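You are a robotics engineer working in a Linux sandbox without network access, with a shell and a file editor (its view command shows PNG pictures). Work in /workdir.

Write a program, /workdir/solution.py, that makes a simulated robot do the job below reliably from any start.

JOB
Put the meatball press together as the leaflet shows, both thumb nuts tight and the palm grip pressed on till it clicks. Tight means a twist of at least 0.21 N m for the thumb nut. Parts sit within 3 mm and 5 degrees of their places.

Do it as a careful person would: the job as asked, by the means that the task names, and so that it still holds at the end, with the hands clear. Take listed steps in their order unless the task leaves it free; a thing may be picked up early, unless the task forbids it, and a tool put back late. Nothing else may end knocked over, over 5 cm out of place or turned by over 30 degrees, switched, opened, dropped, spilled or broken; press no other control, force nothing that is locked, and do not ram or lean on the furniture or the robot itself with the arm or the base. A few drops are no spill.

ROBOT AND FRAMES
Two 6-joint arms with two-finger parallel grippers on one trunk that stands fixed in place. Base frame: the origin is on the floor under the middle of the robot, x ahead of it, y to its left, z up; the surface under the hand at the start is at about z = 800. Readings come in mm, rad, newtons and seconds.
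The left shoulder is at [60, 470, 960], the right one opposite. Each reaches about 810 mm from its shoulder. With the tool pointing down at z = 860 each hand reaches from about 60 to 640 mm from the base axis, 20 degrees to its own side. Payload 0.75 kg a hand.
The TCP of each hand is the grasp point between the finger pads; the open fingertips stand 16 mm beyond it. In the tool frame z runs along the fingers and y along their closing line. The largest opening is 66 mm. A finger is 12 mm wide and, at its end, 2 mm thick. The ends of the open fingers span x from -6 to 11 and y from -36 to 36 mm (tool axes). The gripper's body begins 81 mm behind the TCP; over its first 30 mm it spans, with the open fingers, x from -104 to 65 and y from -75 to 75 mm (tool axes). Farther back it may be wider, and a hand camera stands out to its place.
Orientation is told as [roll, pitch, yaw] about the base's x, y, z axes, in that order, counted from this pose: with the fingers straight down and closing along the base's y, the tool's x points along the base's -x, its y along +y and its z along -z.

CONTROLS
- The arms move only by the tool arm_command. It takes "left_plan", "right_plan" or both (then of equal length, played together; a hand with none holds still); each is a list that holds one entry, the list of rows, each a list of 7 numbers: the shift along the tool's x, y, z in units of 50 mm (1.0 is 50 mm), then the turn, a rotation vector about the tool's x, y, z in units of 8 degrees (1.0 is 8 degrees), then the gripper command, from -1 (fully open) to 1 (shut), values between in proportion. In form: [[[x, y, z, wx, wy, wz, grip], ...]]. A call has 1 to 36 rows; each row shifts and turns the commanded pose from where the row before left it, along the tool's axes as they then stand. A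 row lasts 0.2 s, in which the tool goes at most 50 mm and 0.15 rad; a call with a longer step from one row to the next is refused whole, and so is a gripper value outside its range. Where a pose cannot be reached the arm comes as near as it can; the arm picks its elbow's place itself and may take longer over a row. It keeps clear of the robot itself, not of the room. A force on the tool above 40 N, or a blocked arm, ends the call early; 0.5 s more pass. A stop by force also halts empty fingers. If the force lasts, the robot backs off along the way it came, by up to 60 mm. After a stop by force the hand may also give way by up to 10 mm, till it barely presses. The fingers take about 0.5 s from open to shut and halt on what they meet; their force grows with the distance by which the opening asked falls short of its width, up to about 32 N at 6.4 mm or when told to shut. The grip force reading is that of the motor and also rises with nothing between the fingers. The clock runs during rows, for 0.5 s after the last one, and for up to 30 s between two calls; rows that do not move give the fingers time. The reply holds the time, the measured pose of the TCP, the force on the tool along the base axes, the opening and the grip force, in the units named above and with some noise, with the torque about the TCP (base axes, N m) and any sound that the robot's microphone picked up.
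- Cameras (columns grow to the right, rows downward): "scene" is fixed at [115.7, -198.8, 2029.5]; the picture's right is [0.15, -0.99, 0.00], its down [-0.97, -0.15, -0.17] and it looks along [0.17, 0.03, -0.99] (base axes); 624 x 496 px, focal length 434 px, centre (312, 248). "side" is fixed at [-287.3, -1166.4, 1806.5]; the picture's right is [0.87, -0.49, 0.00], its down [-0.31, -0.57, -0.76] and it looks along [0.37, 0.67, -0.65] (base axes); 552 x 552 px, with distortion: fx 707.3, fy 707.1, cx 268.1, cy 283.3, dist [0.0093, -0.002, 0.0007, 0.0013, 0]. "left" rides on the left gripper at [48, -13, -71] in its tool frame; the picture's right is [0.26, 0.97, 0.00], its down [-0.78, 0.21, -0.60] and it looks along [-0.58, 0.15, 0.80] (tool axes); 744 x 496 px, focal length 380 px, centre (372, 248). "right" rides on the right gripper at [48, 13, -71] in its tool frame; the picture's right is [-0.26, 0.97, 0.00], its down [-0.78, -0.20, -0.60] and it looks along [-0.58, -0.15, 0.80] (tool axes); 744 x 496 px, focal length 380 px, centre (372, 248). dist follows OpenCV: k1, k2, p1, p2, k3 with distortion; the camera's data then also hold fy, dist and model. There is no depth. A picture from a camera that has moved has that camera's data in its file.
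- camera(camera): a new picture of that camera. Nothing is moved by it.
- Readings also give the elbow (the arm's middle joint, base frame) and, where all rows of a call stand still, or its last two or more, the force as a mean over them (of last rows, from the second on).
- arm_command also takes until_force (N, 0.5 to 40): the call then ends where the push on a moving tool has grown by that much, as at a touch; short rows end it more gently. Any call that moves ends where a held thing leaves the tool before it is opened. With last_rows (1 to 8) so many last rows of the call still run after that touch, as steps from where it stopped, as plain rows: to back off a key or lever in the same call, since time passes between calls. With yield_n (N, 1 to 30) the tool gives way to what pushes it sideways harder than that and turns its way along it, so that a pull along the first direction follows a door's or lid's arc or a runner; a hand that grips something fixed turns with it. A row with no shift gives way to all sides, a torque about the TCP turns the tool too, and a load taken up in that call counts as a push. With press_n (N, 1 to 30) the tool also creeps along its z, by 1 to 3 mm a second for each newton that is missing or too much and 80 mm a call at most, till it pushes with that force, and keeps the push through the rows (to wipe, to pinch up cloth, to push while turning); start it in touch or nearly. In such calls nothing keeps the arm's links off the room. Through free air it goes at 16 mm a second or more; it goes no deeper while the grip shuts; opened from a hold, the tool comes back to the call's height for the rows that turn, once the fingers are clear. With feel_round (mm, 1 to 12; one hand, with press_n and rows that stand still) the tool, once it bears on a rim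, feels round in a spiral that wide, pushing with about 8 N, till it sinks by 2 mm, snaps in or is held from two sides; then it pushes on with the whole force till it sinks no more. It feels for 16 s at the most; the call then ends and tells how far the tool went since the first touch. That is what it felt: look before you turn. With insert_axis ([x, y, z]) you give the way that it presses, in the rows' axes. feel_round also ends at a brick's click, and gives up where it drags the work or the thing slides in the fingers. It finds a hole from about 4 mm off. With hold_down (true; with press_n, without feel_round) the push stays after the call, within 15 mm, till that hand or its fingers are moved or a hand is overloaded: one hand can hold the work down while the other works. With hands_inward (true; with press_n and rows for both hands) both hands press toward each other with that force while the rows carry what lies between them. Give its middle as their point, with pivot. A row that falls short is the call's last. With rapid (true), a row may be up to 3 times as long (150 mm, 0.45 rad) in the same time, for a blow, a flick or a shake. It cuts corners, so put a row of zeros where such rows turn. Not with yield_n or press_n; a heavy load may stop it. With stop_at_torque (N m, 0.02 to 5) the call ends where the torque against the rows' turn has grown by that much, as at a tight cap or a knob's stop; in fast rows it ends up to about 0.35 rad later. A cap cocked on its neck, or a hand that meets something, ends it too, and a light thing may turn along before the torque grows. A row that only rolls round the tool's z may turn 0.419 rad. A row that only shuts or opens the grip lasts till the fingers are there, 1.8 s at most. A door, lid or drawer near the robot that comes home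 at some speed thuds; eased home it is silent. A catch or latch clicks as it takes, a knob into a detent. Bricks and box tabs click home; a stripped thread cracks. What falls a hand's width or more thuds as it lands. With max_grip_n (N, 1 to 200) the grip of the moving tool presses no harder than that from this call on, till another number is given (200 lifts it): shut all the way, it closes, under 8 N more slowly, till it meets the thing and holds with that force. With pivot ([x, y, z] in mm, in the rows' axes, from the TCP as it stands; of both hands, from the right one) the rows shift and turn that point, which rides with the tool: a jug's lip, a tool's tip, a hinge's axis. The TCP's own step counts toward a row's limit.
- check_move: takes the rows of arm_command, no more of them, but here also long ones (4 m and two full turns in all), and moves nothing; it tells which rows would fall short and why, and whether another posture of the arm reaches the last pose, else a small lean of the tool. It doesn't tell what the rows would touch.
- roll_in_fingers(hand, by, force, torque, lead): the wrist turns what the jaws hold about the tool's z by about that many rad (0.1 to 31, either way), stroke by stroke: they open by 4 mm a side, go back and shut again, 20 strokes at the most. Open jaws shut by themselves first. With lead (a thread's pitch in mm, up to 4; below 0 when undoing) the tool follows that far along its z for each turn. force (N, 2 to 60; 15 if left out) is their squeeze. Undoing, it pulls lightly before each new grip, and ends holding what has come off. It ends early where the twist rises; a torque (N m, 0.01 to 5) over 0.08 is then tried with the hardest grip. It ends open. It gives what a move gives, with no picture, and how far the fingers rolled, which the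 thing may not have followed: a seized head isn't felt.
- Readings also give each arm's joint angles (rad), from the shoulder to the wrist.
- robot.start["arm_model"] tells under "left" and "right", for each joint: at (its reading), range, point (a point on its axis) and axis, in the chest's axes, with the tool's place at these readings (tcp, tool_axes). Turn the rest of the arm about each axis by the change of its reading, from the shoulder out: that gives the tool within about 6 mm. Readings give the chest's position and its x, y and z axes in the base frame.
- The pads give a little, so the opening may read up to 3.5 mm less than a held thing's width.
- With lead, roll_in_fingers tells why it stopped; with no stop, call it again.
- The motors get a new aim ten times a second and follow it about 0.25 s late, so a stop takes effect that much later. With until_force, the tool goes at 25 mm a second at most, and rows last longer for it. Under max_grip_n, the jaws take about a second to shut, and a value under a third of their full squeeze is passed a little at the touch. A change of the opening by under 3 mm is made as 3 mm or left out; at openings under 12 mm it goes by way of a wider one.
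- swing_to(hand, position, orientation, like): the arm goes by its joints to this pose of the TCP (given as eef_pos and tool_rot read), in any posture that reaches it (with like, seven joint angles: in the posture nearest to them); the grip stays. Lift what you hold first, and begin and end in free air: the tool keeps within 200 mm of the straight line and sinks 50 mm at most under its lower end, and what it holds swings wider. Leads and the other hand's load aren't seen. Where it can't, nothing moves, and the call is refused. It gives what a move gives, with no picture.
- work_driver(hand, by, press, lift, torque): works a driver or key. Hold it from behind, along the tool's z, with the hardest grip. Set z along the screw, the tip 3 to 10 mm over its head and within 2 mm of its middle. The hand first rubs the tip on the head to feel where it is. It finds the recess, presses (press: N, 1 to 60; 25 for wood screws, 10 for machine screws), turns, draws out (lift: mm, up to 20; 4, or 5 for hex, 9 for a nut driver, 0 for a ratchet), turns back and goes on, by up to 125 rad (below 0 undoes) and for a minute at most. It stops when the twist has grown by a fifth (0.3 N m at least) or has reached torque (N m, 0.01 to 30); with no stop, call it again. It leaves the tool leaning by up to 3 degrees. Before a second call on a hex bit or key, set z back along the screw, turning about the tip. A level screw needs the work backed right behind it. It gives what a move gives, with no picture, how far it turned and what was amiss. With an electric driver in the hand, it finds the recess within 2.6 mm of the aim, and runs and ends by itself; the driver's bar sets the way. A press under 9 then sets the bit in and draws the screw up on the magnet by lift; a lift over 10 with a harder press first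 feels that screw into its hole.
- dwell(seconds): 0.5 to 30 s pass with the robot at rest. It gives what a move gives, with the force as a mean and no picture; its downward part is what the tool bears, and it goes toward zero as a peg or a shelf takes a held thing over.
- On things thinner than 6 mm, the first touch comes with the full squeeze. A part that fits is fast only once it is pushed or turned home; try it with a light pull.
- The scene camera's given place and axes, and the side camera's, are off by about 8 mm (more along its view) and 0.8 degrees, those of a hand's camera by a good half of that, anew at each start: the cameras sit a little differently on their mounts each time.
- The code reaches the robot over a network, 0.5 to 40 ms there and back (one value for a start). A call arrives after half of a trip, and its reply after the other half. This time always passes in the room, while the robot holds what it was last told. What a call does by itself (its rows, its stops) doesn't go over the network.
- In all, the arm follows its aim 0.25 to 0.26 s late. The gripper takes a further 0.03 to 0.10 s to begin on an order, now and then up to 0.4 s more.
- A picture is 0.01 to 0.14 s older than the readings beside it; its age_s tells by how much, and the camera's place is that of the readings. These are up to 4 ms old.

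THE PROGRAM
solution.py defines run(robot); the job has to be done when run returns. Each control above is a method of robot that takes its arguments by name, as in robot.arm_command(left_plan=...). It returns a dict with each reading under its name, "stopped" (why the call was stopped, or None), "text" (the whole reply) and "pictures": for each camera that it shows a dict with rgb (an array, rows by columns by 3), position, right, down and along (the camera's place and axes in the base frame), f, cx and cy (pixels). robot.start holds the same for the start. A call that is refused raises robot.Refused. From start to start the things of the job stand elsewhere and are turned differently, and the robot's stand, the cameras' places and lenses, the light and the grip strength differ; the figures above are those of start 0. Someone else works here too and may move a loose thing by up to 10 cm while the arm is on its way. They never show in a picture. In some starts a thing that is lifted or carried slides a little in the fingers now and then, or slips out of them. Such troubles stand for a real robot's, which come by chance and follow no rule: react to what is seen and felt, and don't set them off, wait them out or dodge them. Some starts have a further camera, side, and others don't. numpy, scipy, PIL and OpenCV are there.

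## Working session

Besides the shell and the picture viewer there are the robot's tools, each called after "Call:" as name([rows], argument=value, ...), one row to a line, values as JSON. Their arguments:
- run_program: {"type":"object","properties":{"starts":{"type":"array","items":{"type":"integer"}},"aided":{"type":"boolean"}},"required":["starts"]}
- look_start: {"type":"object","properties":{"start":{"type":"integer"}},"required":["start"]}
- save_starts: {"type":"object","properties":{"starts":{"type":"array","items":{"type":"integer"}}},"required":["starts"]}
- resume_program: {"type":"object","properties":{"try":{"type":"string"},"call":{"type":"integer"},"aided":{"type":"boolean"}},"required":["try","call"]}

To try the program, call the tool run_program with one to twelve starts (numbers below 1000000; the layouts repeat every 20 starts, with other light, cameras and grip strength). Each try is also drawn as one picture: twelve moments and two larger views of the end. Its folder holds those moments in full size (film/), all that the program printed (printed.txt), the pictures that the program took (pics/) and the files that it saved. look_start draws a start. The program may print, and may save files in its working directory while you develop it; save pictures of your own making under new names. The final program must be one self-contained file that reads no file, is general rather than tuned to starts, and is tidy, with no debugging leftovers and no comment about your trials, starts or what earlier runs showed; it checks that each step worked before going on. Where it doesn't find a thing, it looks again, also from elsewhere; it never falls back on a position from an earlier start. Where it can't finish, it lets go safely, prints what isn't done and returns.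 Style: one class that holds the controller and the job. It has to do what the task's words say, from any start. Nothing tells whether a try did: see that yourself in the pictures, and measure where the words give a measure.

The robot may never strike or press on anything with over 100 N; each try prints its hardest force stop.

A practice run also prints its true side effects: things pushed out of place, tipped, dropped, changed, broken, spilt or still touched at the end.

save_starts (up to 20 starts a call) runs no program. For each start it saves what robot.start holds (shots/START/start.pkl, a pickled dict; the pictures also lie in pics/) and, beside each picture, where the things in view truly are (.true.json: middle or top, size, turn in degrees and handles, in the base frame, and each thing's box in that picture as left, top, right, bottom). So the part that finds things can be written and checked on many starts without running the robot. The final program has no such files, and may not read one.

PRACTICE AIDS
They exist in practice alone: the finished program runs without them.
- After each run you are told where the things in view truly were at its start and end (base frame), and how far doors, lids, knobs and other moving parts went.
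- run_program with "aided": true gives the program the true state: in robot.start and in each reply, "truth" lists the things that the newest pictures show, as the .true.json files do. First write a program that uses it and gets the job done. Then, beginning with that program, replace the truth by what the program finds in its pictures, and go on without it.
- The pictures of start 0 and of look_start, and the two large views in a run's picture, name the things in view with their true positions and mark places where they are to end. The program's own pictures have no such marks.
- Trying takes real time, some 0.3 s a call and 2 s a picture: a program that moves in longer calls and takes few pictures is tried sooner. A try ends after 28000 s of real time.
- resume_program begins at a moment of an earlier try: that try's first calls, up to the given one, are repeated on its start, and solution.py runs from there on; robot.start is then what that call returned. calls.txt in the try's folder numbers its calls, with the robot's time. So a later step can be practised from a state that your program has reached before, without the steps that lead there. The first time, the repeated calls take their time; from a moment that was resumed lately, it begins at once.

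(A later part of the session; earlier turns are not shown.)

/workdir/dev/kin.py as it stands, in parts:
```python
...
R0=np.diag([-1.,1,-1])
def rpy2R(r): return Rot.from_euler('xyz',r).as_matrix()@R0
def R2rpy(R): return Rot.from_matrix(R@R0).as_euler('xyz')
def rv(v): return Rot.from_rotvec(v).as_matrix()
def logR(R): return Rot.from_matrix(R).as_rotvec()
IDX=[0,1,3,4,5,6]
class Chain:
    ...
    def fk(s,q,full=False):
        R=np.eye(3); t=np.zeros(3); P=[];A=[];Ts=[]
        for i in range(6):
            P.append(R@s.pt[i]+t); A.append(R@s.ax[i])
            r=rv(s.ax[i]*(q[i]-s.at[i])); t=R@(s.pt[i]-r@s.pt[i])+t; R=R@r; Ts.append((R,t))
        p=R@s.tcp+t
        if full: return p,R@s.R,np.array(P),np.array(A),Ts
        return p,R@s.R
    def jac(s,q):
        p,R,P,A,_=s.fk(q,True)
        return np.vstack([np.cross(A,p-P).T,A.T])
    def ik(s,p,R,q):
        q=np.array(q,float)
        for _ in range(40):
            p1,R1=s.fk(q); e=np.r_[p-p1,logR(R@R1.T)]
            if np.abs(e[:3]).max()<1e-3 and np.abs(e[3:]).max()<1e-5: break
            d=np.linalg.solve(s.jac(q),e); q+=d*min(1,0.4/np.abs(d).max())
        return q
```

```bash
cd /workdir; cat > dev/an1.py <<'EOF'
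import sys,pickle
sys.path.insert(0,'/workdir/dev')
from kin import *
np.set_printoptions(precision=1,suppress=True,linewidth=200,floatmode='fixed',sign=' ')
log=pickle.load(open(sys.argv[1],'rb'))
s=log[0][2]; ch=Chain(s['arm_model']['right'])
pc=np.array(s['right_eef_pos']); Rc=R0.copy()
prev=s
for tag,rows,r in log:
    for x in rows: pc=pc+Rc@np.array(x[:3])*50
    q=np.array(r['right_joint angles'])[IDX]
    p=np.array(r['right_eef_pos']); pf,Rf=ch.fk(q)
    J=ch.jac(q); J[:3]/=1000
    tau=J.T@np.r_[r['right_force'],r['right_moment']]
    qc=ch.ik(pc,Rc,q)
    print(f"{tag:10s} {r['time']:5.1f}",'p-pc',p-pc,'rot',np.array(r['right_tool_rot'])*1e3,'q-qc',(q-qc)*1e3,'tau*10',tau*10,'fk',p-pf)
EOF
python3 dev/an1.py runs/004_start8/log.pkl
```

```text
start        0.0 p-pc [ 0.0  0.0  0.0] rot [-16.0  12.0   3.0] q-qc [ -0.6  24.8 -42.4   1.3  37.6  -3.8] tau*10 [ 4.6 -7.1 -5.9  1.8 -2.2 -0.1] fk [-0.1 -0.1  0.3]
up50         1.1 p-pc [ 0.1  0.4 -8.0] rot [-12.0   9.0   3.0] q-qc [ -0.6 -36.2 101.6   1.2 -50.5  -4.0] tau*10 [-1.6  7.6 15.4 -1.1 19.0  0.6] fk [-0.1  0.2  0.0]
zero         1.9 p-pc [ 0.2  0.4 -6.6] rot [-9.0  7.0  3.0] q-qc [ -0.6  51.6 -83.6   1.2  41.9  -4.0] tau*10 [ 3.1  5.4 14.1  0.5 19.0 -0.1] fk [-0.0  0.2 -0.7]
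zero         2.6 p-pc [ 0.3  0.5 -6.3] rot [-7.0  7.0  3.0] q-qc [  -0.6  116.4 -213.4    1.3  107.0   -3.9] tau*10 [-3.5  5.5 13.2 -1.6 17.4  0.1] fk [-0.0  0.2 -0.2]
zero         3.4 p-pc [ 0.3  0.5 -6.2] rot [-7.0  7.0  3.0] q-qc [ -0.6 -44.6 109.7   1.2 -57.1  -4.1] tau*10 [ 1.3  6.5 13.3 -0.3 16.7  0.6] fk [-0.1  0.1 -0.6]
up20         4.1 p-pc [ -0.2   0.0 -24.3] rot [-7.0  7.0  3.0] q-qc [ -0.6 -15.1 100.9   1.2 -76.9  -4.1] tau*10 [-2.5  0.2  9.2 -0.8 15.7  0.5] fk [-0.2  0.2 -0.1]
zero5        5.6 p-pc [ -0.2   0.1 -24.2] rot [-7.0  5.0  3.0] q-qc [ -0.6 -15.1 100.9   1.2 -75.9  -4.1] tau*10 [-1.0  3.6  9.4 -0.7 13.0  0.4] fk [-0.1  0.4 -0.0]
zero5        7.2 p-pc [ -0.2   0.1 -24.2] rot [-7.0  5.0  5.0] q-qc [ -0.6   0.7  71.3   1.2 -62.0  -4.0] tau*10 [-0.4  3.5 10.1 -0.5 14.4  0.6] fk [-0.3  0.1  0.5]
tiny         7.9 p-pc [ -0.2   0.2 -24.3] rot [-7.0  5.0  5.0] q-qc [ -0.6 -11.9  96.9   1.2 -75.0  -4.1] tau*10 [-2.0 -1.4  5.8 -1.2 11.3  0.2] fk [-0.3  0.2  0.5]
tiny         8.6 p-pc [  0.1   0.7 -27.6] rot [-10.0   8.0   5.0] q-qc [ -0.6  -0.6  84.5   1.2 -70.9  -4.0] tau*10 [ 3.7 -2.2 -5.7  0.6 -7.5  0.4] fk [-0.4  0.1 -0.1]
tiny         9.4 p-pc [  0.1   0.7 -27.8] rot [-10.0   8.0   5.0] q-qc [ -0.6  -9.4 104.3   1.2 -80.0  -4.1] tau*10 [-1.1 -4.3 -7.1 -0.7 -8.2  0.3] fk [-0.4  0.2  0.3]
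tiny5       10.9 p-pc [  0.1   0.7 -28.1] rot [-12.0   8.0   5.0] q-qc [ -0.6  -2.8  91.5   1.2 -73.8  -4.1] tau*10 [-1.4 -1.5 -6.2 -1.0 -9.2  0.2] fk [-0.4  0.2  0.1]
tiny5       12.4 p-pc [  0.0   0.7 -28.3] rot [-12.0  10.0   5.0] q-qc [ -0.6 -10.4 106.9   1.2 -81.5  -4.1] tau*10 [ 1.5  0.5 -4.5  0.1 -8.0  0.3] fk [-0.5  0.2  0.0]
tiny5       14.0 p-pc [  0.0   0.7 -28.5] rot [-12.0  10.0   5.0] q-qc [ -0.6 -10.3 109.1   1.2 -81.8  -4.1] tau*10 [-4.1 -4.8 -5.6 -1.8 -5.2  0.1] fk [-0.4  0.3  0.5]
y-100       15.4 p-pc [  2.2   3.7 -29.6] rot [-12.0  12.0   0.0] q-qc [  0.2   7.6  89.4   1.4 -80.1   0.9] tau*10 [  1.5  -2.2 -32.9  -0.4 -25.6   0.1] fk [-0.1  0.5  0.1]
y-100+z     17.7 p-pc [  1.7   1.1 -27.8] rot [-10.0  17.0   3.0] q-qc [ -2.0  12.6  77.4   2.5 -70.2  -4.1] tau*10 [  4.7  -4.1 -32.1   1.9 -19.1   0.1] fk [-0.2 -0.1 -0.0]
y+50 slow   20.2 p-pc [ -0.9  -3.5 -25.8] rot [-5.0 11.0  5.0] q-qc [ -6.1 -15.9 108.0   2.4 -82.3 -12.3] tau*10 [ 2.5  7.2 31.3  0.4 18.3 -0.5] fk [ 0.0  0.1 -0.0]
y+10 slow   22.8 p-pc [ -0.1  -3.7 -25.8] rot [-5.0  9.0  4.0] q-qc [ -7.8 -15.1 106.9   2.4 -82.9 -12.0] tau*10 [-2.2  7.8 29.8 -1.8 17.4  0.0] fk [-0.3 -0.1 -0.2]
y-10 slow   25.3 p-pc [  1.5   1.2 -30.4] rot [-14.0  19.0   5.0] q-qc [ -2.1  11.1  87.0   2.4 -75.3  -6.3] tau*10 [ -1.5  -2.6 -32.9  -1.1 -22.1   0.4] fk [-0.3  0.0 -0.1]
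x+10 slow   27.8 p-pc [ -2.4  -1.9 -25.8] rot [-5.0 10.0  3.0] q-qc [ -1.2 -15.3 108.6   2.4 -81.4  -3.4] tau*10 [  2.9   9.0  31.9   0.8  18.3   0.1] fk [-0.2  0.2  0.2]
x-10 slow   30.4 p-pc [  3.0  -0.3 -30.1] rot [-13.0  19.0   6.0] q-qc [ -7.1  11.1  87.0   2.4 -75.3 -12.3] tau*10 [ -1.3  -0.3 -33.3  -0.7 -24.3  -0.1] fk [-0.2 -0.0  0.2]
dn10 slow   32.9 p-pc [  2.7  -0.4 -29.3] rot [-13.0  19.0   6.0] q-qc [ -7.1  12.7  80.7   2.4 -70.6 -12.3] tau*10 [ -3.0  -5.5 -32.8  -2.1 -20.3   0.0] fk [-0.0  0.3 -0.1]
up10 slow   35.4 p-pc [  1.0  -1.9 -33.7] rot [-19.0  24.0   5.0] q-qc [ -7.1   5.1 106.0   2.4 -80.3 -12.3] tau*10 [-3.6 15.0 11.1 -2.4 -1.8 -0.4] fk [ 0.0  0.5 -0.2]
x+3         36.2 p-pc [ -1.0  -1.2 -30.1] rot [-14.0  19.0   5.0] q-qc [ -2.0  -3.1 105.1   2.4 -80.2  -7.2] tau*10 [  2.8  15.9  22.0   1.0   6.4   0.4] fk [-0.1  0.1 -0.1]
x+3         36.9 p-pc [ -1.4  -1.8 -26.4] rot [-7.0 12.0  4.0] q-qc [ -2.9 -11.2 103.3   2.4 -79.2  -5.1] tau*10 [  3.0   9.5  30.0   1.4  16.1   0.6] fk [-0.2  0.2 -0.3]
x+3         37.6 p-pc [ -2.5  -1.9 -25.0] rot [-5.0 11.0  4.0] q-qc [ -0.9 -15.5 106.7   2.4 -80.3  -3.1] tau*10 [ 0.3 12.5 29.8 -0.4 14.9  0.2] fk [-0.2  0.0  0.4]
x+3         38.4 p-pc [ -1.8  -2.2 -25.0] rot [-3.0 11.0  4.0] q-qc [ -2.9 -16.9 107.3   2.4 -80.6  -5.1] tau*10 [-2.7  7.7 32.8 -2.0 19.4 -0.1] fk [ 0.0  0.4 -0.0]
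x-3         39.1 p-pc [  1.2  -2.1 -24.9] rot [-3.0  9.0  4.0] q-qc [ -7.9  -6.5  94.7   2.4 -77.3 -10.1] tau*10 [  1.9  -7.0 -10.3   0.8  -3.1  -0.1] fk [-0.3  0.2  0.6]
x-3         39.8 p-pc [  2.6  -1.1 -26.5] rot [-5.0 12.0  5.0] q-qc [ -7.9   1.8  88.3   2.4 -76.2 -12.1] tau*10 [ -2.0  -7.9 -23.9  -1.4 -12.6   0.0] fk [-0.2  0.1  0.5]
x-3         40.6 p-pc [  3.0  -0.7 -30.6] rot [-12.0  19.0   5.0] q-qc [ -8.0   9.9  91.1   2.4 -76.2 -12.2] tau*10 [  1.6  -1.6 -32.5   0.2 -22.5  -0.5] fk [-0.0  0.2  0.5]
x-3         41.3 p-pc [  3.3  -0.3 -30.0] rot [-12.0  18.0   5.0] q-qc [ -7.1  11.1  87.0   2.4 -75.3 -12.3] tau*10 [ -1.2  -2.8 -31.7  -1.0 -22.2  -0.3] fk [ 0.1 -0.0  0.3]
y+3         42.0 p-pc [  1.7  -1.8 -29.9] rot [-12.0  18.0   5.0] q-qc [ -7.5   3.3  97.6   2.4 -78.1 -13.7] tau*10 [-3.4  8.3 -0.3 -1.6 -6.5  0.2] fk [-0.1  0.0  0.4]
y+3         42.8 p-pc [  0.5  -3.2 -28.6] rot [-10.0  18.0   5.0] q-qc [ -9.8  -4.5 104.3   2.4 -78.9 -14.0] tau*10 [-2.3 12.9 23.0 -1.4  8.6  0.1] fk [-0.7  0.5  0.6]
y+3         43.5 p-pc [ -0.5  -3.3 -25.8] rot [-5.0 11.0  5.0] q-qc [ -6.1 -12.5 105.3   2.4 -79.9 -10.3] tau*10 [ 2.1  9.5 30.3  0.8 16.5 -0.2] fk [-0.1 -0.1  0.4]
y+3         44.2 p-pc [  0.1  -3.4 -25.6] rot [-3.0  9.0  3.0] q-qc [ -7.3 -13.5 105.4   2.4 -82.0 -12.5] tau*10 [  0.1  12.4  33.4   0.0  17.5   0.2] fk [-0.2 -0.1  0.2]
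y-3         45.0 p-pc [  0.2  -0.4 -25.5] rot [-3.0  9.0  3.0] q-qc [ -2.1  -5.5  94.3   2.4 -78.9  -7.3] tau*10 [ 1.9 -0.8  3.4  0.6  2.0 -0.2] fk [-0.1 -0.1  0.3]
y-3         45.7 p-pc [  1.5   1.1 -26.0] rot [-5.0 11.0  3.0] q-qc [ -2.8   2.5  85.3   2.4 -75.9  -5.0] tau*10 [ -0.5 -12.1 -27.3  -0.4 -13.6   0.3] fk [-0.2  0.3  0.4]
y-3         46.4 p-pc [  1.2   1.2 -30.2] rot [-14.0  19.0   3.0] q-qc [ -2.5  10.3  88.6   2.4 -74.1  -4.7] tau*10 [ -1.3  -2.4 -33.2  -1.1 -22.8   0.2] fk [-0.3  0.5  0.3]
y-3         47.2 p-pc [  1.4   1.1 -30.0] rot [-12.0  19.0   4.0] q-qc [ -2.1   9.1  88.0   2.4 -75.3  -6.3] tau*10 [  2.9  -1.7 -31.6   1.0 -22.0  -0.1] fk [-0.1  0.2 -0.2]
dn3         47.9 p-pc [  1.5   0.6 -30.4] rot [-14.0  19.0   5.0] q-qc [ -4.1  10.9  88.4   2.4 -74.5  -8.3] tau*10 [  2.3  -1.0 -32.6   0.8 -22.9   0.1] fk [-0.3  0.5  0.3]
dn3         48.6 p-pc [  1.4   0.1 -29.9] rot [-14.0  19.0   3.0] q-qc [ -4.1  10.6  86.0   2.4 -72.7  -8.3] tau*10 [  0.2  -1.2 -31.4   0.3 -21.6   0.4] fk [-0.2  0.2 -0.0]
dn3         49.4 p-pc [  1.2   0.0 -29.6] rot [-12.0  19.0   4.0] q-qc [ -4.1  10.2  85.8   2.4 -74.1  -8.3] tau*10 [  4.2  -2.6 -33.7   1.5 -22.7  -0.1] fk [-0.4  0.1  0.1]
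dn3         50.1 p-pc [  1.5   0.2 -28.5] rot [-10.0  17.0   3.0] q-qc [ -4.1  11.6  80.7   2.4 -70.5  -8.3] tau*10 [  2.1  -5.2 -34.3   1.0 -21.4   0.0] fk [-0.2  0.2  0.3]
up3         50.9 p-pc [  1.3   0.0 -31.5] rot [-12.0  17.0   3.0] q-qc [ -4.1   9.2  92.8   2.4 -81.1  -8.3] tau*10 [  0.3   5.1 -17.0   0.2 -17.8   0.2] fk [-0.3  0.1 -0.1]
up3         51.6 p-pc [  0.4  -0.8 -33.3] rot [-16.0  23.0   4.0] q-qc [ -4.1   7.6 102.0   2.4 -81.7  -8.3] tau*10 [  1.8  20.9  19.3   0.9   1.2   0.3] fk [-0.2  0.3  0.1]
up3         52.3 p-pc [  0.0  -1.2 -33.8] rot [-18.0  24.0   4.0] q-qc [ -4.1   5.9 105.4   2.4 -81.5  -8.3] tau*10 [-1.6 17.1 11.6 -0.5 -2.9  0.5] fk [-0.2  0.2 -0.1]
up3         53.0 p-pc [  0.4  -1.2 -32.5] rot [-16.0  21.0   3.0] q-qc [ -4.1   4.1 104.0   2.4 -82.3  -8.3] tau*10 [ 0.6 15.8 17.2 -0.0  2.1  0.3] fk [-0.2 -0.2  0.1]
x+1         53.8 p-pc [ -0.3  -1.6 -31.6] rot [-14.0  21.0   5.0] q-qc [ -4.4   1.4 105.7   4.4 -81.2  -8.6] tau*10 [  1.3  16.1  19.2   0.6   3.9   0.4] fk [-0.2 -0.2  0.4]
x+1         54.5 p-pc [ -0.3  -1.0 -30.1] rot [-10.0  18.0   3.0] q-qc [ -2.7  -1.3 104.4   4.4 -82.2  -6.9] tau*10 [  5.6  15.2  22.1   3.0   6.5   0.2] fk [ 0.2 -0.3  0.4]
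x+1         55.2 p-pc [ -0.5  -1.5 -28.5] rot [-9.0 14.0  3.0] q-qc [ -4.0  -4.1 101.1   4.4 -80.2  -7.2] tau*10 [  1.1  13.6  27.5   0.7  11.7   0.1] fk [-0.3 -0.3 -0.1]
x+1         56.0 p-pc [ -1.4  -1.4 -28.3] rot [-9.0 14.0  3.0] q-qc [ -2.3  -6.8 104.8   4.4 -81.2  -5.5] tau*10 [  2.3   8.5  20.7   0.9   9.2   0.1] fk [-0.2 -0.2  0.1]
x+1         56.7 p-pc [ -1.2  -1.7 -27.2] rot [-7.0 12.0  3.0] q-qc [ -2.6  -9.5 106.5   4.4 -82.2  -6.8] tau*10 [  0.8  11.9  28.4   0.5  13.1   0.2] fk [ 0.2 -0.2  0.6]
x+1         57.5 p-pc [ -1.8  -1.1 -25.9] rot [-3.0 11.0  3.0] q-qc [ -0.9 -12.2 103.3   4.4 -81.2  -5.1] tau*10 [-2.4  6.7 30.8 -1.2 18.2  0.5] fk [-0.0 -0.1 -0.2]
x+1         58.2 p-pc [ -1.4  -1.9 -24.9] rot [-3.0 11.0  3.0] q-qc [ -2.2 -14.0 102.1   4.4 -80.2  -6.4] tau*10 [-0.4  9.1 31.4 -0.5 17.6 -0.1] fk [ 0.1 -0.5 -0.2]
x+1         58.9 p-pc [ -1.9  -1.8 -24.8] rot [-3.0  9.0  3.0] q-qc [ -2.6 -14.8 103.9   4.4 -79.3  -4.7] tau*10 [ 0.1  4.3 23.3 -0.1 14.7  0.2] fk [-0.1  0.1  0.1]
x-1         59.6 p-pc [ -0.9  -1.8 -24.7] rot [-3.0  9.0  3.0] q-qc [ -4.2 -12.0 100.1   4.4 -78.2  -6.4] tau*10 [-0.8  3.2 20.6 -0.2 13.6  0.3] fk [-0.1  0.1  0.2]
x-1         60.4 p-pc [  0.3  -1.8 -24.8] rot [-3.0  9.0  3.0] q-qc [ -5.9  -9.2  96.3   4.4 -77.2  -8.1] tau*10 [ 2.1 -1.1  9.0  0.8  7.9 -0.1] fk [ 0.1  0.1  0.1]
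x-1         61.1 p-pc [  1.3  -1.8 -24.8] rot [-3.0  9.0  3.0] q-qc [ -7.6  -6.5  91.5   4.4 -76.2  -9.8] tau*10 [-3.2 -2.0 -2.3 -1.7 -0.3  0.1] fk [ 0.0 -0.0 -0.2]
x-1         61.9 p-pc [  2.3  -1.8 -24.8] rot [-3.0  9.0  3.0] q-qc [ -9.3  -3.8  87.8   4.4 -75.2 -11.5] tau*10 [ -0.8  -9.2 -19.1  -0.7  -8.5  -0.2] fk [ 0.0 -0.0 -0.2]
x-1         62.6 p-pc [  2.6  -1.0 -25.0] rot [-3.0 11.0  3.0] q-qc [ -8.0  -1.1  85.1   4.4 -74.2 -12.2] tau*10 [ -1.9  -5.2 -15.8  -1.0  -8.1  -0.3] fk [ 0.3  0.0 -0.1]
x-1         63.3 p-pc [  2.4  -0.8 -26.3] rot [-5.0 12.0  5.0] q-qc [ -7.7   1.7  85.4   4.4 -75.2 -11.9] tau*10 [  1.6  -3.3 -23.8   0.7 -14.9  -0.2] fk [-0.2 -0.2 -0.2]
x-1         64.1 p-pc [  2.9  -1.2 -28.3] rot [-9.0 16.0  5.0] q-qc [ -9.4   4.4  88.7   4.4 -76.2 -13.6] tau*10 [ -0.7  -4.9 -29.2  -1.0 -18.1  -0.3] fk [-0.1  0.0 -0.2]
x-1         64.8 p-pc [  3.1  -0.6 -28.6] rot [-9.0 16.0  5.0] q-qc [ -9.1   7.1  87.0   4.4 -75.3 -13.3] tau*10 [ -1.1  -4.6 -28.8  -0.4 -18.1   0.0] fk [-0.1  0.3  0.1]
x+10        65.5 p-pc [ -1.8  -2.2 -26.4] rot [-3.0 10.0  2.0] q-qc [ -2.2 -16.3 110.6   4.4 -85.4  -3.4] tau*10 [  0.9   8.7  28.1   0.1  15.0   0.3] fk [ 0.2 -0.4 -0.2]
x+10        66.3 p-pc [ -2.4  -2.5 -25.7] rot [-3.0 10.0  4.0] q-qc [ -1.9 -18.7 111.3   4.4 -82.7  -5.1] tau*10 [-3.1 11.9 33.4 -1.8 17.9  0.2] fk [ 0.1 -0.4 -0.5]
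x+10        67.0 p-pc [ -1.7  -2.2 -26.7] rot [-3.0 10.0  2.0] q-qc [ -4.2 -19.3 115.5   4.4 -86.4  -4.4] tau*10 [-2.9 10.1 31.9 -1.5 18.5  0.3] fk [-0.1  0.3 -0.7]
x-10        67.7 p-pc [  3.6  -0.4 -31.2] rot [-14.0  21.0   5.0] q-qc [ -8.9  12.3  89.3   4.4 -75.7 -13.1] tau*10 [ -2.0  -5.3 -38.7  -1.3 -26.7  -0.2] fk [-0.2  0.0  0.4]
x-10        68.5 p-pc [  2.6  -0.9 -29.6] rot [-12.0  19.0   7.0] q-qc [ -8.2   5.7  91.6   4.4 -73.4 -14.4] tau*10 [ -2.8  -5.9 -33.1  -1.6 -21.0  -0.3] fk [ 0.4  0.5 -0.1]
x-10        69.2 p-pc [  2.7  -0.8 -29.8] rot [-12.0  19.0   5.0] q-qc [ -7.1   7.1  90.0   4.4 -75.3 -13.3] tau*10 [ -2.2  -0.6 -29.7  -1.4 -20.8   0.0] fk [ 0.5 -0.2 -0.2]
dn30 uf     71.7 p-pc [  1.3   0.0 -29.0] rot [-10.0  17.0   5.0] q-qc [ -4.1  16.8  75.2   4.4 -69.1 -10.3] tau*10 [  2.2  -3.3 -33.3   0.8 -21.5  -0.2] fk [ 0.2  0.0  0.3]
up30        74.3 p-pc [  0.4  -1.2 -30.8] rot [-12.0  19.0   5.0] q-qc [ -4.1   2.1 102.0   4.4 -80.3 -10.3] tau*10 [  0.1  11.9  18.0   0.2   5.3   0.1] fk [ 0.2 -0.3  0.4]
```

```bash
cd /workdir; cat > dev/lib.py <<'EOF'
import pickle, time
from kin import *
SH={'left':np.array([60,470,960.]),'right':np.array([60,-470,960.])}
def pose(yaw,tilt,roll=0):
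    return Rot.from_euler('ZY',[yaw,-tilt],degrees=True).as_matrix()@R0@rv([0,0,np.radians(roll)])
def azim(h,p): return np.degrees(np.arctan2(p[1]-SH[h][1],p[0]-SH[h][0]))
class Bot:
    def __init__(s,robot,start=None):
        s.r=robot; st=start or robot.start; s.last=robot.start; s.log=[('start',None,st)]
        s.ch={h:Chain(st['arm_model'][h]) for h in SH}
        s.pc={h:np.array(s.last[h+'_eef_pos'])+[0,0,7] for h in SH}; s.Rc={h:R0.copy() for h in SH}
        s.g={h:-1. for h in SH}
    def q(s,h): return np.array(s.last[h+'_joint angles'])[IDX]
    def p(s,h): return np.array(s.last[h+'_eef_pos'])
    def R(s,h): return rpy2R(s.last[h+'_tool_rot'])
    def send(s,h,poses,grips=None,tag='',**k):
        rows=[]; p,R=s.pc[h],s.Rc[h]
        for i,(p1,R1) in enumerate(poses):
            if grips is not None: s.g[h]=grips[i]
            rows.append([float(x) for x in np.r_[R.T@(p1-p)/50,logR(R.T@R1)/np.radians(8),s.g[h]]]); p,R=p1,R1
        for i in range(0,len(rows),36):
            r=s.r.arm_command(**{h+'_plan':[rows[i:i+36]]},**k); s.last=r
            s.pc[h],s.Rc[h]=poses[min(i+35,len(rows)-1)]
            s.log.append(('move',(h,s.pc[h].copy(),s.Rc[h].copy(),tag),r))
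            if r['stopped']: print('STOPPED',tag,r['stopped']); break
        return r
    def go(s,h,p,R=None,v=35,w=0.12,hold=1,tag='',**k):
        p=np.array(p,float); p0,Ra=s.pc[h],s.Rc[h]
        if R is None: R=Ra
        d=logR(Ra.T@R); n=int(max(1,np.ceil(np.linalg.norm(p-p0)/v),np.ceil(np.linalg.norm(d)/w)))
        return s.send(h,[(p0+(p-p0)*t,Ra@rv(d*t)) for t in np.r_[np.arange(1,n+1)/n,[1]*hold]],tag=tag,**k)
    def goq(s,h,q,v=35,w=0.12,hold=1,tag='',**k):
        ch=s.ch[h]; q0=ch.ik(s.pc[h],s.Rc[h],s.q(h)); n=1
        while True:
            P=[ch.fk(q0+(q-q0)*t) for t in np.arange(n+1)/n]
            if all(np.linalg.norm(a[0]-b[0])<=v and np.linalg.norm(logR(a[1].T@b[1]))<=w for a,b in zip(P,P[1:])): break
            n+=1
        return s.send(h,P[1:]+[P[-1]]*hold,tag=tag,**k)
    def grip(s,h,g,n=1,**k):
        return s.send(h,[(s.pc[h],s.Rc[h])]*n,[g]*n,**k)
    def pic(s,c,tag=''):
        r=s.r.camera(camera=c); s.log.append(('pic',(c,tag,s.last),r)); return r['pictures'][c]
    def show(s,h,tag=''):
        r=s.last; print(tag,r['time'],r[h+'_eef_pos'],r[h+'_tool_rot'],'F',r[h+'_force'],'M',r[h+'_moment'],'w',r[h+'_grip_width'],r[h+'_grip_force'],r['stopped'])
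    def save(s): pickle.dump(s.log,open('log.pkl','wb'))
def ik_closed(h,p,R):
    """ALOHA closed form, elbow up, wrist unflipped"""
    w=p-R[:,2]*199.8-SH[h]; az=np.arctan2(w[1],w[0]); r=np.hypot(w[0],w[1]); z=w[2]
    a,b=305.85,300.; d=np.hypot(r,z)
    if d>a+b-4: return None
    A=np.arctan2(z,r)+np.arccos((a*a+d*d-b*b)/(2*a*d)); E=np.arccos((d*d-a*a-b*b)/(2*a*b))
    f=A-E
    F=Rot.from_euler('ZY',[az,-f]).as_matrix()
    M=F.T@R@np.array([[0,0,-1],[0,1,0],[1,0,0.]])
    e=Rot.from_matrix(M).as_euler('XYX')
    return az,A,E,e
EOF
python3 - <<'EOF'
import sys; sys.path.insert(0,'dev')
from lib import *
np.set_printoptions(precision=4,suppress=True,linewidth=200)
for s in (0,3,8):
    d=pickle.load(open(f'shots/{s}/start.pkl','rb'))
    for h in SH:
        ch=Chain(d['arm_model'][h])
        p,R,P,A,_=ch.fk(np.zeros(6),True)
        print(h,p,R.T.ravel()); 
        if s==0: print(P,A)
        print(ik_closed(h,ch.tcp,ch.R),ch.at)
d=pickle.load(open(f'shots/0/start.pkl','rb'))
def ray(c,u,v):
    p=d['pictures'][c]; return p['position'],p['along']+p['right']*(u-p['cx'])/p['f']+p['down']*(v-p['cy'])/p['f']
def tri(a,b):
    o1,d1=ray('scene',*a); o2,d2=ray('side',*b); t=np.linalg.lstsq(np.c_[d1,-d2],o2-o1,rcond=None)[0]; return o1+t[0]*d1,o2+t[1]*d2
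print(tri((398,288),(329,369)),tri((568,305),(479,546)),tri((427,209),(404,244)))
EOF
```

```text
left [ 119.415   470.0638 1759.8303] [ 1.     -0.0008  0.001   0.0008  1.     -0.0001 -0.001   0.0001  1.    ]
[[  60.      470.      912.    ]
 [  60.      470.      960.    ]
 [ 119.486   470.0101 1260.0303]
 [ 119.503   469.9858 1460.0505]
 [ 119.47    469.9984 1560.1122]
 [ 119.4333  470.0029 1664.8214]] [[ 0.      0.     -1.    ]
 [ 0.0001  1.      0.    ]
 [ 0.0001  1.     -0.    ]
 [ 0.0001 -0.0001 -1.    ]
 [ 0.      1.     -0.0001]
 [ 0.0002 -0.0001 -1.    ]]
(np.float64(-0.5174899871595191), np.float64(1.5047032819438333), np.float64(1.3267607008782316), array([ 0.0006,  1.7615, -0.5165])) [ 0.5173 -0.1295  1.5228 -0.0002  1.7619  0.5156]
right [ 119.5376 -469.9641 1759.6915] [ 1.      0.0007  0.0008 -0.0007  1.      0.     -0.0008 -0.      1.    ]
[[  60.     -470.      911.9   ]
 [  60.     -470.      960.    ]
 [ 119.5993 -470.0003 1259.9804]
 [ 119.5539 -470.0039 1459.9335]
 [ 119.6001 -470.0202 1559.9604]
 [ 119.594  -469.9618 1664.6769]] [[ 0.      0.      1.    ]
 [-0.0001  1.      0.    ]
 [-0.0001  1.     -0.    ]
 [ 0.0001 -0.      1.    ]
 [ 0.      1.     -0.    ]
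 [ 0.      0.      1.    ]]
(np.float64(0.9916355431645836), np.float64(0.6068802517712659), np.float64(0.29259479479562434), array([-0.0003,  1.9025,  0.986 ])) [0.9913 0.7683 0.488  0.0005 1.9031 0.9852]
left [ 119.5737  469.9345 1759.8442] [ 1.     -0.0008  0.0009  0.0008  1.      0.     -0.0009 -0.      1.    ]
(np.float64(-0.7091931927187123), np.float64(1.2451852460386417), np.float64(1.3152549140380723), array([-0.0015,  1.5163, -0.7068])) [0.7089 0.1298 1.5111 0.0019 1.5169 0.7058]
right [ 119.3795 -469.9747 1759.7037] [ 1.      0.0008  0.0008 -0.0008  1.      0.     -0.0008 -0.      1.    ]
(np.float64(0.9336604175949814), np.float64(0.9657081464223578), np.float64(0.9109324115027935), array([-0.0001,  1.6425,  0.9277])) [0.9336 0.4093 1.1071 0.0005 1.6427 0.9268]
left [ 119.477   470.0218 1759.7443] [ 1.     -0.0009  0.0006  0.0009  1.      0.     -0.0006 -0.      1.    ]
(np.float64(-0.8559374356513818), np.float64(1.4013283418714604), np.float64(1.124071484097276), array([ 0.0013,  1.8606, -0.8541])) [ 0.8557 -0.0265  1.3202 -0.0007  1.8609  0.8533]
right [ 119.514  -469.9409 1759.7496] [ 1.      0.0008  0.0008 -0.0008  1.      0.     -0.0008 -0.      1.    ]
(np.float64(0.97495075446005), np.float64(0.7348543533955091), np.float64(0.5273797771896391), array([0.0009, 1.7975, 0.9706])) [0.9748 0.6402 0.7233 0.0016 1.7979 0.9697]
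(array([ 244.4946, -421.2919,  821.7721]), array([ 255.1325, -426.3464,  823.8377])) (array([ 260.7253, -861.7535,  872.8634]), array([ 235.0577, -849.6626,  862.7148])) (array([ 408.7957, -422.107 , 1062.4653]), array([ 400.7019, -418.0514, 1059.0756]))
```

```bash
cd /workdir; cat > dev/lib.py <<'EOF'
import pickle, time
from kin import *
SH={'left':np.array([60,470,960.]),'right':np.array([60,-470,960.])}
SG={'left':np.array([-1,1,1,-1,1,-1.]),'right':np.ones(6)}
LO=np.array([-3.054,-1.815,.035,-3.054,-1.8326,-3.054]); HI=np.array([3.054,1.2217,3.1067,3.054,2.199,3.054])
AX=np.eye(3)[[2,1,1,2,1,2]]
LK=np.array([[0,0,0],[59.55,0,300],[0,0,200],[0,0,100],[0,0,104.74],[0,0,95.]])
TINY=rv([0,.0008,-.0008])
def fk(h,a,full=False):
    p=SH[h].copy(); R=np.eye(3); P=[];A=[];Rs=[]
    for i in range(6):
        P.append(p); A.append(R@AX[i]); R=R@rv(AX[i]*a[i]); p=p+R@LK[i]; Rs.append(R)
    if full: return p,R,np.array(P),np.array(A),Rs
    return p,R
def ik(h,p,R,near=None):
    w=p-R[:,2]*199.74-SH[h]; az=np.arctan2(w[1],w[0]); r=np.hypot(w[0],w[1]); z=w[2]
    a,b=305.85,300.; d=np.hypot(r,z)
    if d>a+b-2 or d<60: return None
    A=np.arctan2(r,z)-np.arccos((a*a+d*d-b*b)/(2*a*d)); E=np.arccos((d*d-a*a-b*b)/(2*a*b))
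    o=np.arctan2(59.55,300); a2=A-o; a3=E+o
    e=Rot.from_matrix((rv([0,0,az])@rv([0,a2+a3,0])).T@R).as_euler('ZYZ')
    c=[np.r_[az,a2,a3,e],np.r_[az,a2,a3,e[0]-np.pi*np.sign(e[0]),-e[1],e[2]-np.pi*np.sign(e[2])]]
    if near is None: return c[0]
    return min(c,key=lambda x:np.abs(x-near).sum())
def pose(yaw,tilt,roll=0):
    return Rot.from_euler('ZY',[yaw,-tilt],degrees=True).as_matrix()@R0@rv([0,0,np.radians(roll)])
def azim(h,p): return np.degrees(np.arctan2(p[1]-SH[h][1],p[0]-SH[h][0]))
def qof(r,h): return np.array(r[h+'_joint angles'])[IDX]*SG[h]
class Bot:
    def __init__(s,robot):
        s.r=robot; s.last=robot.start; s.log=[('start',None,robot.start)]
        s.pc={h:np.array(s.last[h+'_eef_pos'])+[0,0,7] for h in SH}; s.Rc={h:R0.copy() for h in SH}
        s.g={h:-1. for h in SH}
    def q(s,h): return qof(s.last,h)
    def p(s,h): return np.array(s.last[h+'_eef_pos'])
    def R(s,h): return rpy2R(s.last[h+'_tool_rot'])
    def send(s,h,poses,grips=None,tag='',**k):
        rows=[]; p,R=s.pc[h],s.Rc[h]
        for i,(p1,R1) in enumerate(poses):
            if grips is not None: s.g[h]=grips[i]
            rows.append([float(x) for x in np.r_[R.T@(p1-p)/50,logR(R.T@R1)/np.radians(8),s.g[h]]]); p,R=p1,R1
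        for i in range(0,len(rows),36):
            r=s.r.arm_command(**{h+'_plan':[rows[i:i+36]]},**k); s.last=r
            s.pc[h],s.Rc[h]=poses[min(i+35,len(rows)-1)]
            s.log.append(('move',(h,s.pc[h].copy(),s.Rc[h].copy(),tag),r))
            if r['stopped']: print('STOPPED',tag,r['stopped']); break
        return r
    def go(s,h,p,R=None,v=35,w=0.12,hold=1,tag='',**k):
        p=np.array(p,float); p0,Ra=s.pc[h],s.Rc[h]
        if R is None: R=Ra
        d=logR(Ra.T@R); n=int(max(1,np.ceil(np.linalg.norm(p-p0)/v),np.ceil(np.linalg.norm(d)/w)))
        return s.send(h,[(p0+(p-p0)*t,Ra@rv(d*t)) for t in np.r_[np.arange(1,n+1)/n,[1]*hold]],tag=tag,**k)
    def goq(s,h,q,v=35,w=0.12,hold=1,tag='',**k):
        q0=ik(h,s.pc[h],s.Rc[h],s.q(h)); n=1
        if q0 is None: q0=s.q(h)
        while True:
            P=[fk(h,q0+(q-q0)*t) for t in np.arange(n+1)/n]
            if all(np.linalg.norm(a[0]-b[0])<=v and np.linalg.norm(logR(a[1].T@b[1]))<=w for a,b in zip(P,P[1:])): break
            n+=1
        return s.send(h,P[1:]+[P[-1]]*hold,tag=tag,**k)
    def grip(s,h,g,n=1,**k):
        return s.send(h,[(s.pc[h],s.Rc[h])]*n,[g]*n,**k)
    def pic(s,c,tag=''):
        r=s.r.camera(camera=c); s.log.append(('pic',(c,tag,s.last),r)); return r['pictures'][c]
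    def show(s,h,tag=''):
        r=s.last; print(tag,r['time'],r[h+'_eef_pos'],r[h+'_tool_rot'],'F',r[h+'_force'],'M',r[h+'_moment'],'w',r[h+'_grip_width'],r[h+'_grip_force'],r['stopped'])
    def save(s): pickle.dump(s.log,open('log.pkl','wb'))
EOF
cat > dev/exp_cal.py <<'EOF'
from lib import *
BODY=np.array([[x,y,z] for x in (-104,65) for y in (-75,75) for z in (-81,-125)]+[[0,y,16] for y in (-38,38)]+[[65,0,-60]],float)
def clear(p,R,base):
    pts=p+BODY@R.T; pts=np.vstack([pts,(pts+p)/2])
    d=np.hypot(pts[:,0]-base[0],np.maximum(abs(pts[:,1]-base[1])-60,0))
    return np.all(pts[:,2]>np.where(d<90,1020,950)) and np.all((pts[:,1]>base[1]-390)|(pts[:,2]>1100))
def plan(h,base,q,n,rng):
    out=[]; sg=1 if h=='left' else -1
    while len(out)<n:
        p=np.array([base[0]+rng.uniform(-190,90),base[1]+sg*rng.uniform(-60,340),rng.uniform(970,1130)])
        R=pose(azim(h,p)+rng.uniform(-70,70),rng.uniform(-15,50),rng.choice([rng.uniform(-60,60),rng.uniform(-180,180)]))
        a=ik(h,p,R)
        if a is None or np.any(a<LO+.1) or np.any(a>HI-.1) or a[2]<.5 or a[4]<.3: continue
        c=p+R@[48,0,-71]; d=R@[-.58,0,.8]
        if d[2]>-.6: continue
        g=c+d*(810-c[2])/d[2]
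        if not(-30<g[0]-base[0]<200 and abs(g[1]-base[1])<330): continue
        if all(clear(*fk(h,q+(a-q)*t),base) for t in np.linspace(.1,1,10)): out.append(a); q=a
    return out
def run(robot,n=30,extra=True):
    b=Bot(robot); rng=np.random.default_rng(1)
    base=[t for t in robot.start['truth'] if t['name']=='press base'][0]['centre']
    park={'left':ik('left',np.array([280,480,1130.]),pose(0,10)),'right':ik('right',np.array([250,-330,1160.]),pose(30,10))}
    for h in SH: b.goq(h,park[h])
    b.pic('scene'); b.pic('side')
    for h in SH:
        for a in plan(h,base,park[h],n,rng):
            b.goq(h,a,hold=3); b.pic(h,'cal')
        a=b.q(h); a[1]-=.15; b.goq(h,a)
        b.goq(h,park[h])
    if extra:
        for y in (-540,-720):
            p=np.array([210,y,1090.]); b.goq('right',ik('right',p,pose(0,8)),hold=2); b.pic('right','leaflet')
        b.goq('right',park['right'])
        b.goq('left',ik('left',np.array([330,150,1080.]),pose(0,0)),hold=2)
        b.goq('right',ik('right',np.array([330,-90,1150.]),pose(90,54)),hold=2); b.pic('right','gripper side')
        b.goq('left',ik('left',np.array([330,150,1080.]),pose(-90,0)),hold=2); b.pic('right','gripper back')
        b.grip('left',1,3); b.pic('right','gripper back'); b.pic('left','shut')
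        b.goq('left',ik('left',np.array([330,150,1080.]),pose(90,0)),hold=2); b.pic('right','gripper front')
        b.grip('left',-1,3); b.pic('right','gripper front')
    b.save()
EOF
cat > solution.py <<'EOF'
import sys
sys.path.insert(0,'/workdir/dev')
from exp_cal import run
EOF
cd dev; python3 -c "
from exp_cal import *
np.set_printoptions(precision=3,suppress=True)
d=pickle.load(open('../shots/8/start.pkl','rb'))
for h in SH:
    p,R=fk(h,qof(d,h)); print(p,d[h+'_eef_pos'],R2rpy(R),d[h+'_tool_rot'],ik(h,p,R),qof(d,h))
park={'left':ik('left',np.array([280,480,1130.]),pose(0,10)),'right':ik('right',np.array([250,-330,1160.]),pose(30,10))}
print(park)
print(np.array(plan('right',[348,12],park['right'],10,np.random.default_rng(1))))
print(ik('right',np.array([210,-540,1090.]),pose(0,8)),ik('right',np.array([330,-90,1150.]),pose(90,54)),ik('left',np.array([330,150,1080.]),pose(90,0)))
"
```

```text
[ 281.639  215.143 1143.993] [281.4, 215.3, 1143.9] [ 0.009  0.008 -0.002] [0.01, 0.007, -0.002] [-0.855 -0.026  1.319  0.     1.861 -0.853] [-0.855 -0.026  1.319 -0.     1.861 -0.853]
[ 350.039  -42.431 1026.738] [350.0, -42.5, 1027.1] [-0.016  0.013  0.004] [-0.016, 0.012, 0.003] [0.974 0.641 0.723 0.002 1.798 0.97 ] [0.974 0.641 0.723 0.002 1.798 0.97 ]
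{'left': array([ 0.054, -0.542,  1.847, -0.009,  1.663,  0.052]), 'right': array([ 0.654, -0.463,  1.688, -0.023,  1.743,  0.125])}
[[ 0.397  0.124  1.33   0.005  1.636 -0.814]
 [ 1.04   0.666  0.577  0.339  1.655  1.227]
 [ 1.002 -0.541  2.19  -0.257  0.807  2.342]
 [ 1.216  0.211  1.357 -0.289  1.497 -0.028]
 [ 1.051  0.332  1.166  0.007  1.65   0.202]
 [ 1.072 -0.12   1.727 -0.001  1.315  0.161]
 [ 0.58   0.129  1.616 -0.012  1.434 -0.84 ]
 [ 0.589  0.126  1.236 -0.126  1.869 -1.228]
 [ 1.016 -0.246  2.055 -0.045  1.288  1.005]
 [ 0.743  0.167  1.155 -0.228  1.754 -1.202]]
[-0.52  -0.718  2.078  0.07   1.66  -0.51 ] [ 0.68  -0.041  1.594  0.812  1.049 -1.112] [-0.87   0.212  1.229  0.     1.701 -2.441]
```

Call:
run_program(starts=[8], aided=true)

```text
start 8: the program ran to its end; ended at 256 s after 147 calls; force stops 0; side effects: none; picture: runs/005_start8/film.png
truly, at the start (base frame, mm): catch cup middle [398.0, 358.0, 827.0], turned -90.0 degrees; cradle plate middle [410.0, 217.0, 824.0], turned -90.0 degrees; brass die middle [398.0, -138.0, 822.0], turned -90.0 degrees; seal ring middle [398.0, -223.0, 819.0], turned -90.0 degrees; press barrel middle [380.0, -330.0, 838.0], turned -73.0 degrees; press plunger middle [326.0, -131.0, 863.0], turned -149.0 degrees; bridge bar middle [334.0, 217.0, 822.0], turned -90.0 degrees; short spacer middle [267.0, -10.0, 835.0], turned -118.0 degrees; long spacer middle [258.0, 179.0, 848.0], turned -22.0 degrees; short spacer middle [292.0, 368.0, 835.0], turned 88.0 degrees; long spacer middle [267.0, 131.0, 848.0], turned 136.0 degrees; thumb nut middle [318.0, -285.0, 816.0], turned -173.0 degrees; thumb nut middle [465.0, -222.0, 810.0], turned 168.0 degrees; palm grip middle [264.0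, -267.0, 825.0], turned 174.0 degrees; press base middle [348.0, 12.0, 902.0], turned -90.0 degrees; draining board middle [348.0, 12.0, 812.0], turned -90.0 degrees
truly, at the end (base frame, mm): catch cup middle [398.0, 358.0, 827.0], turned -90.0 degrees; cradle plate middle [410.0, 217.0, 824.0], turned -90.0 degrees; brass die middle [398.0, -138.0, 822.0], turned -90.0 degrees; seal ring middle [398.0, -223.0, 819.0], turned -90.0 degrees; press barrel middle [380.0, -330.0, 838.0], turned -73.0 degrees; press plunger middle [326.0, -131.0, 863.0], turned -149.0 degrees; bridge bar middle [334.0, 217.0, 822.0], turned -90.0 degrees; short spacer middle [267.0, -10.0, 835.0], turned -118.0 degrees; long spacer middle [258.0, 179.0, 848.0], turned -22.0 degrees; short spacer middle [292.0, 368.0, 835.0], turned 88.0 degrees; long spacer middle [267.0, 131.0, 848.0], turned 136.0 degrees; thumb nut middle [318.0, -285.0, 816.0], turned -173.0 degrees; thumb nut middle [465.0, -222.0, 810.0], turned 168.0 degrees; press base middle [348.0, 12.0, 902.0], turned -90.0 degrees; draining board middle [348.0, 12.0, 812.0], turned -90.0 degrees; power key middle [593.0, 66.0, 828.0], slid to -0.0 (shut 0.0, open 1.0)
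truly, parts that move: power key slides from 0 (shut) to 1 (open) mm: -0 at the start, -0 to -0 on the way, -0 at the end
```

```bash
cd /workdir; cat runs/005_start8/printed.txt; cat > dev/sheet.py <<'EOF'
import sys,pickle,cv2,numpy as np
def sheet(ims,out,cols=3,scale=1.0,labels=None):
    ims=[cv2.resize(i,None,fx=scale,fy=scale,interpolation=cv2.INTER_AREA if scale<1 else cv2.INTER_CUBIC) for i in ims]
    H=max(i.shape[0] for i in ims); W=max(i.shape[1] for i in ims)
    rows=(len(ims)+cols-1)//cols; S=np.zeros((rows*H,cols*W,3),np.uint8)
    for k,i in enumerate(ims):
        S[k//cols*H:k//cols*H+i.shape[0],k%cols*W:k%cols*W+i.shape[1]]=i
        if labels: cv2.putText(S,str(labels[k]),(k%cols*W+4,k//cols*H+16),0,.55,(255,255,0),1,cv2.LINE_AA)
    cv2.imwrite(out,S[...,::-1])
if __name__=='__main__':
    log=pickle.load(open(sys.argv[1],'rb'))
    P=[(a[1],r['pictures'][a[0]]['rgb']) for k,a,r in log if k=='pic']
    idx=list(eval(sys.argv[2]))
    sheet([P[i][1] for i in idx],'/workdir/v/a.png',int(sys.argv[3]),float(sys.argv[4]),[f'{i} {P[i][0]}' for i in idx])
EOF
python3 dev/sheet.py runs/005_start8/log.pkl 'range(62,70)' 2 1
```

```text
(no output)
```

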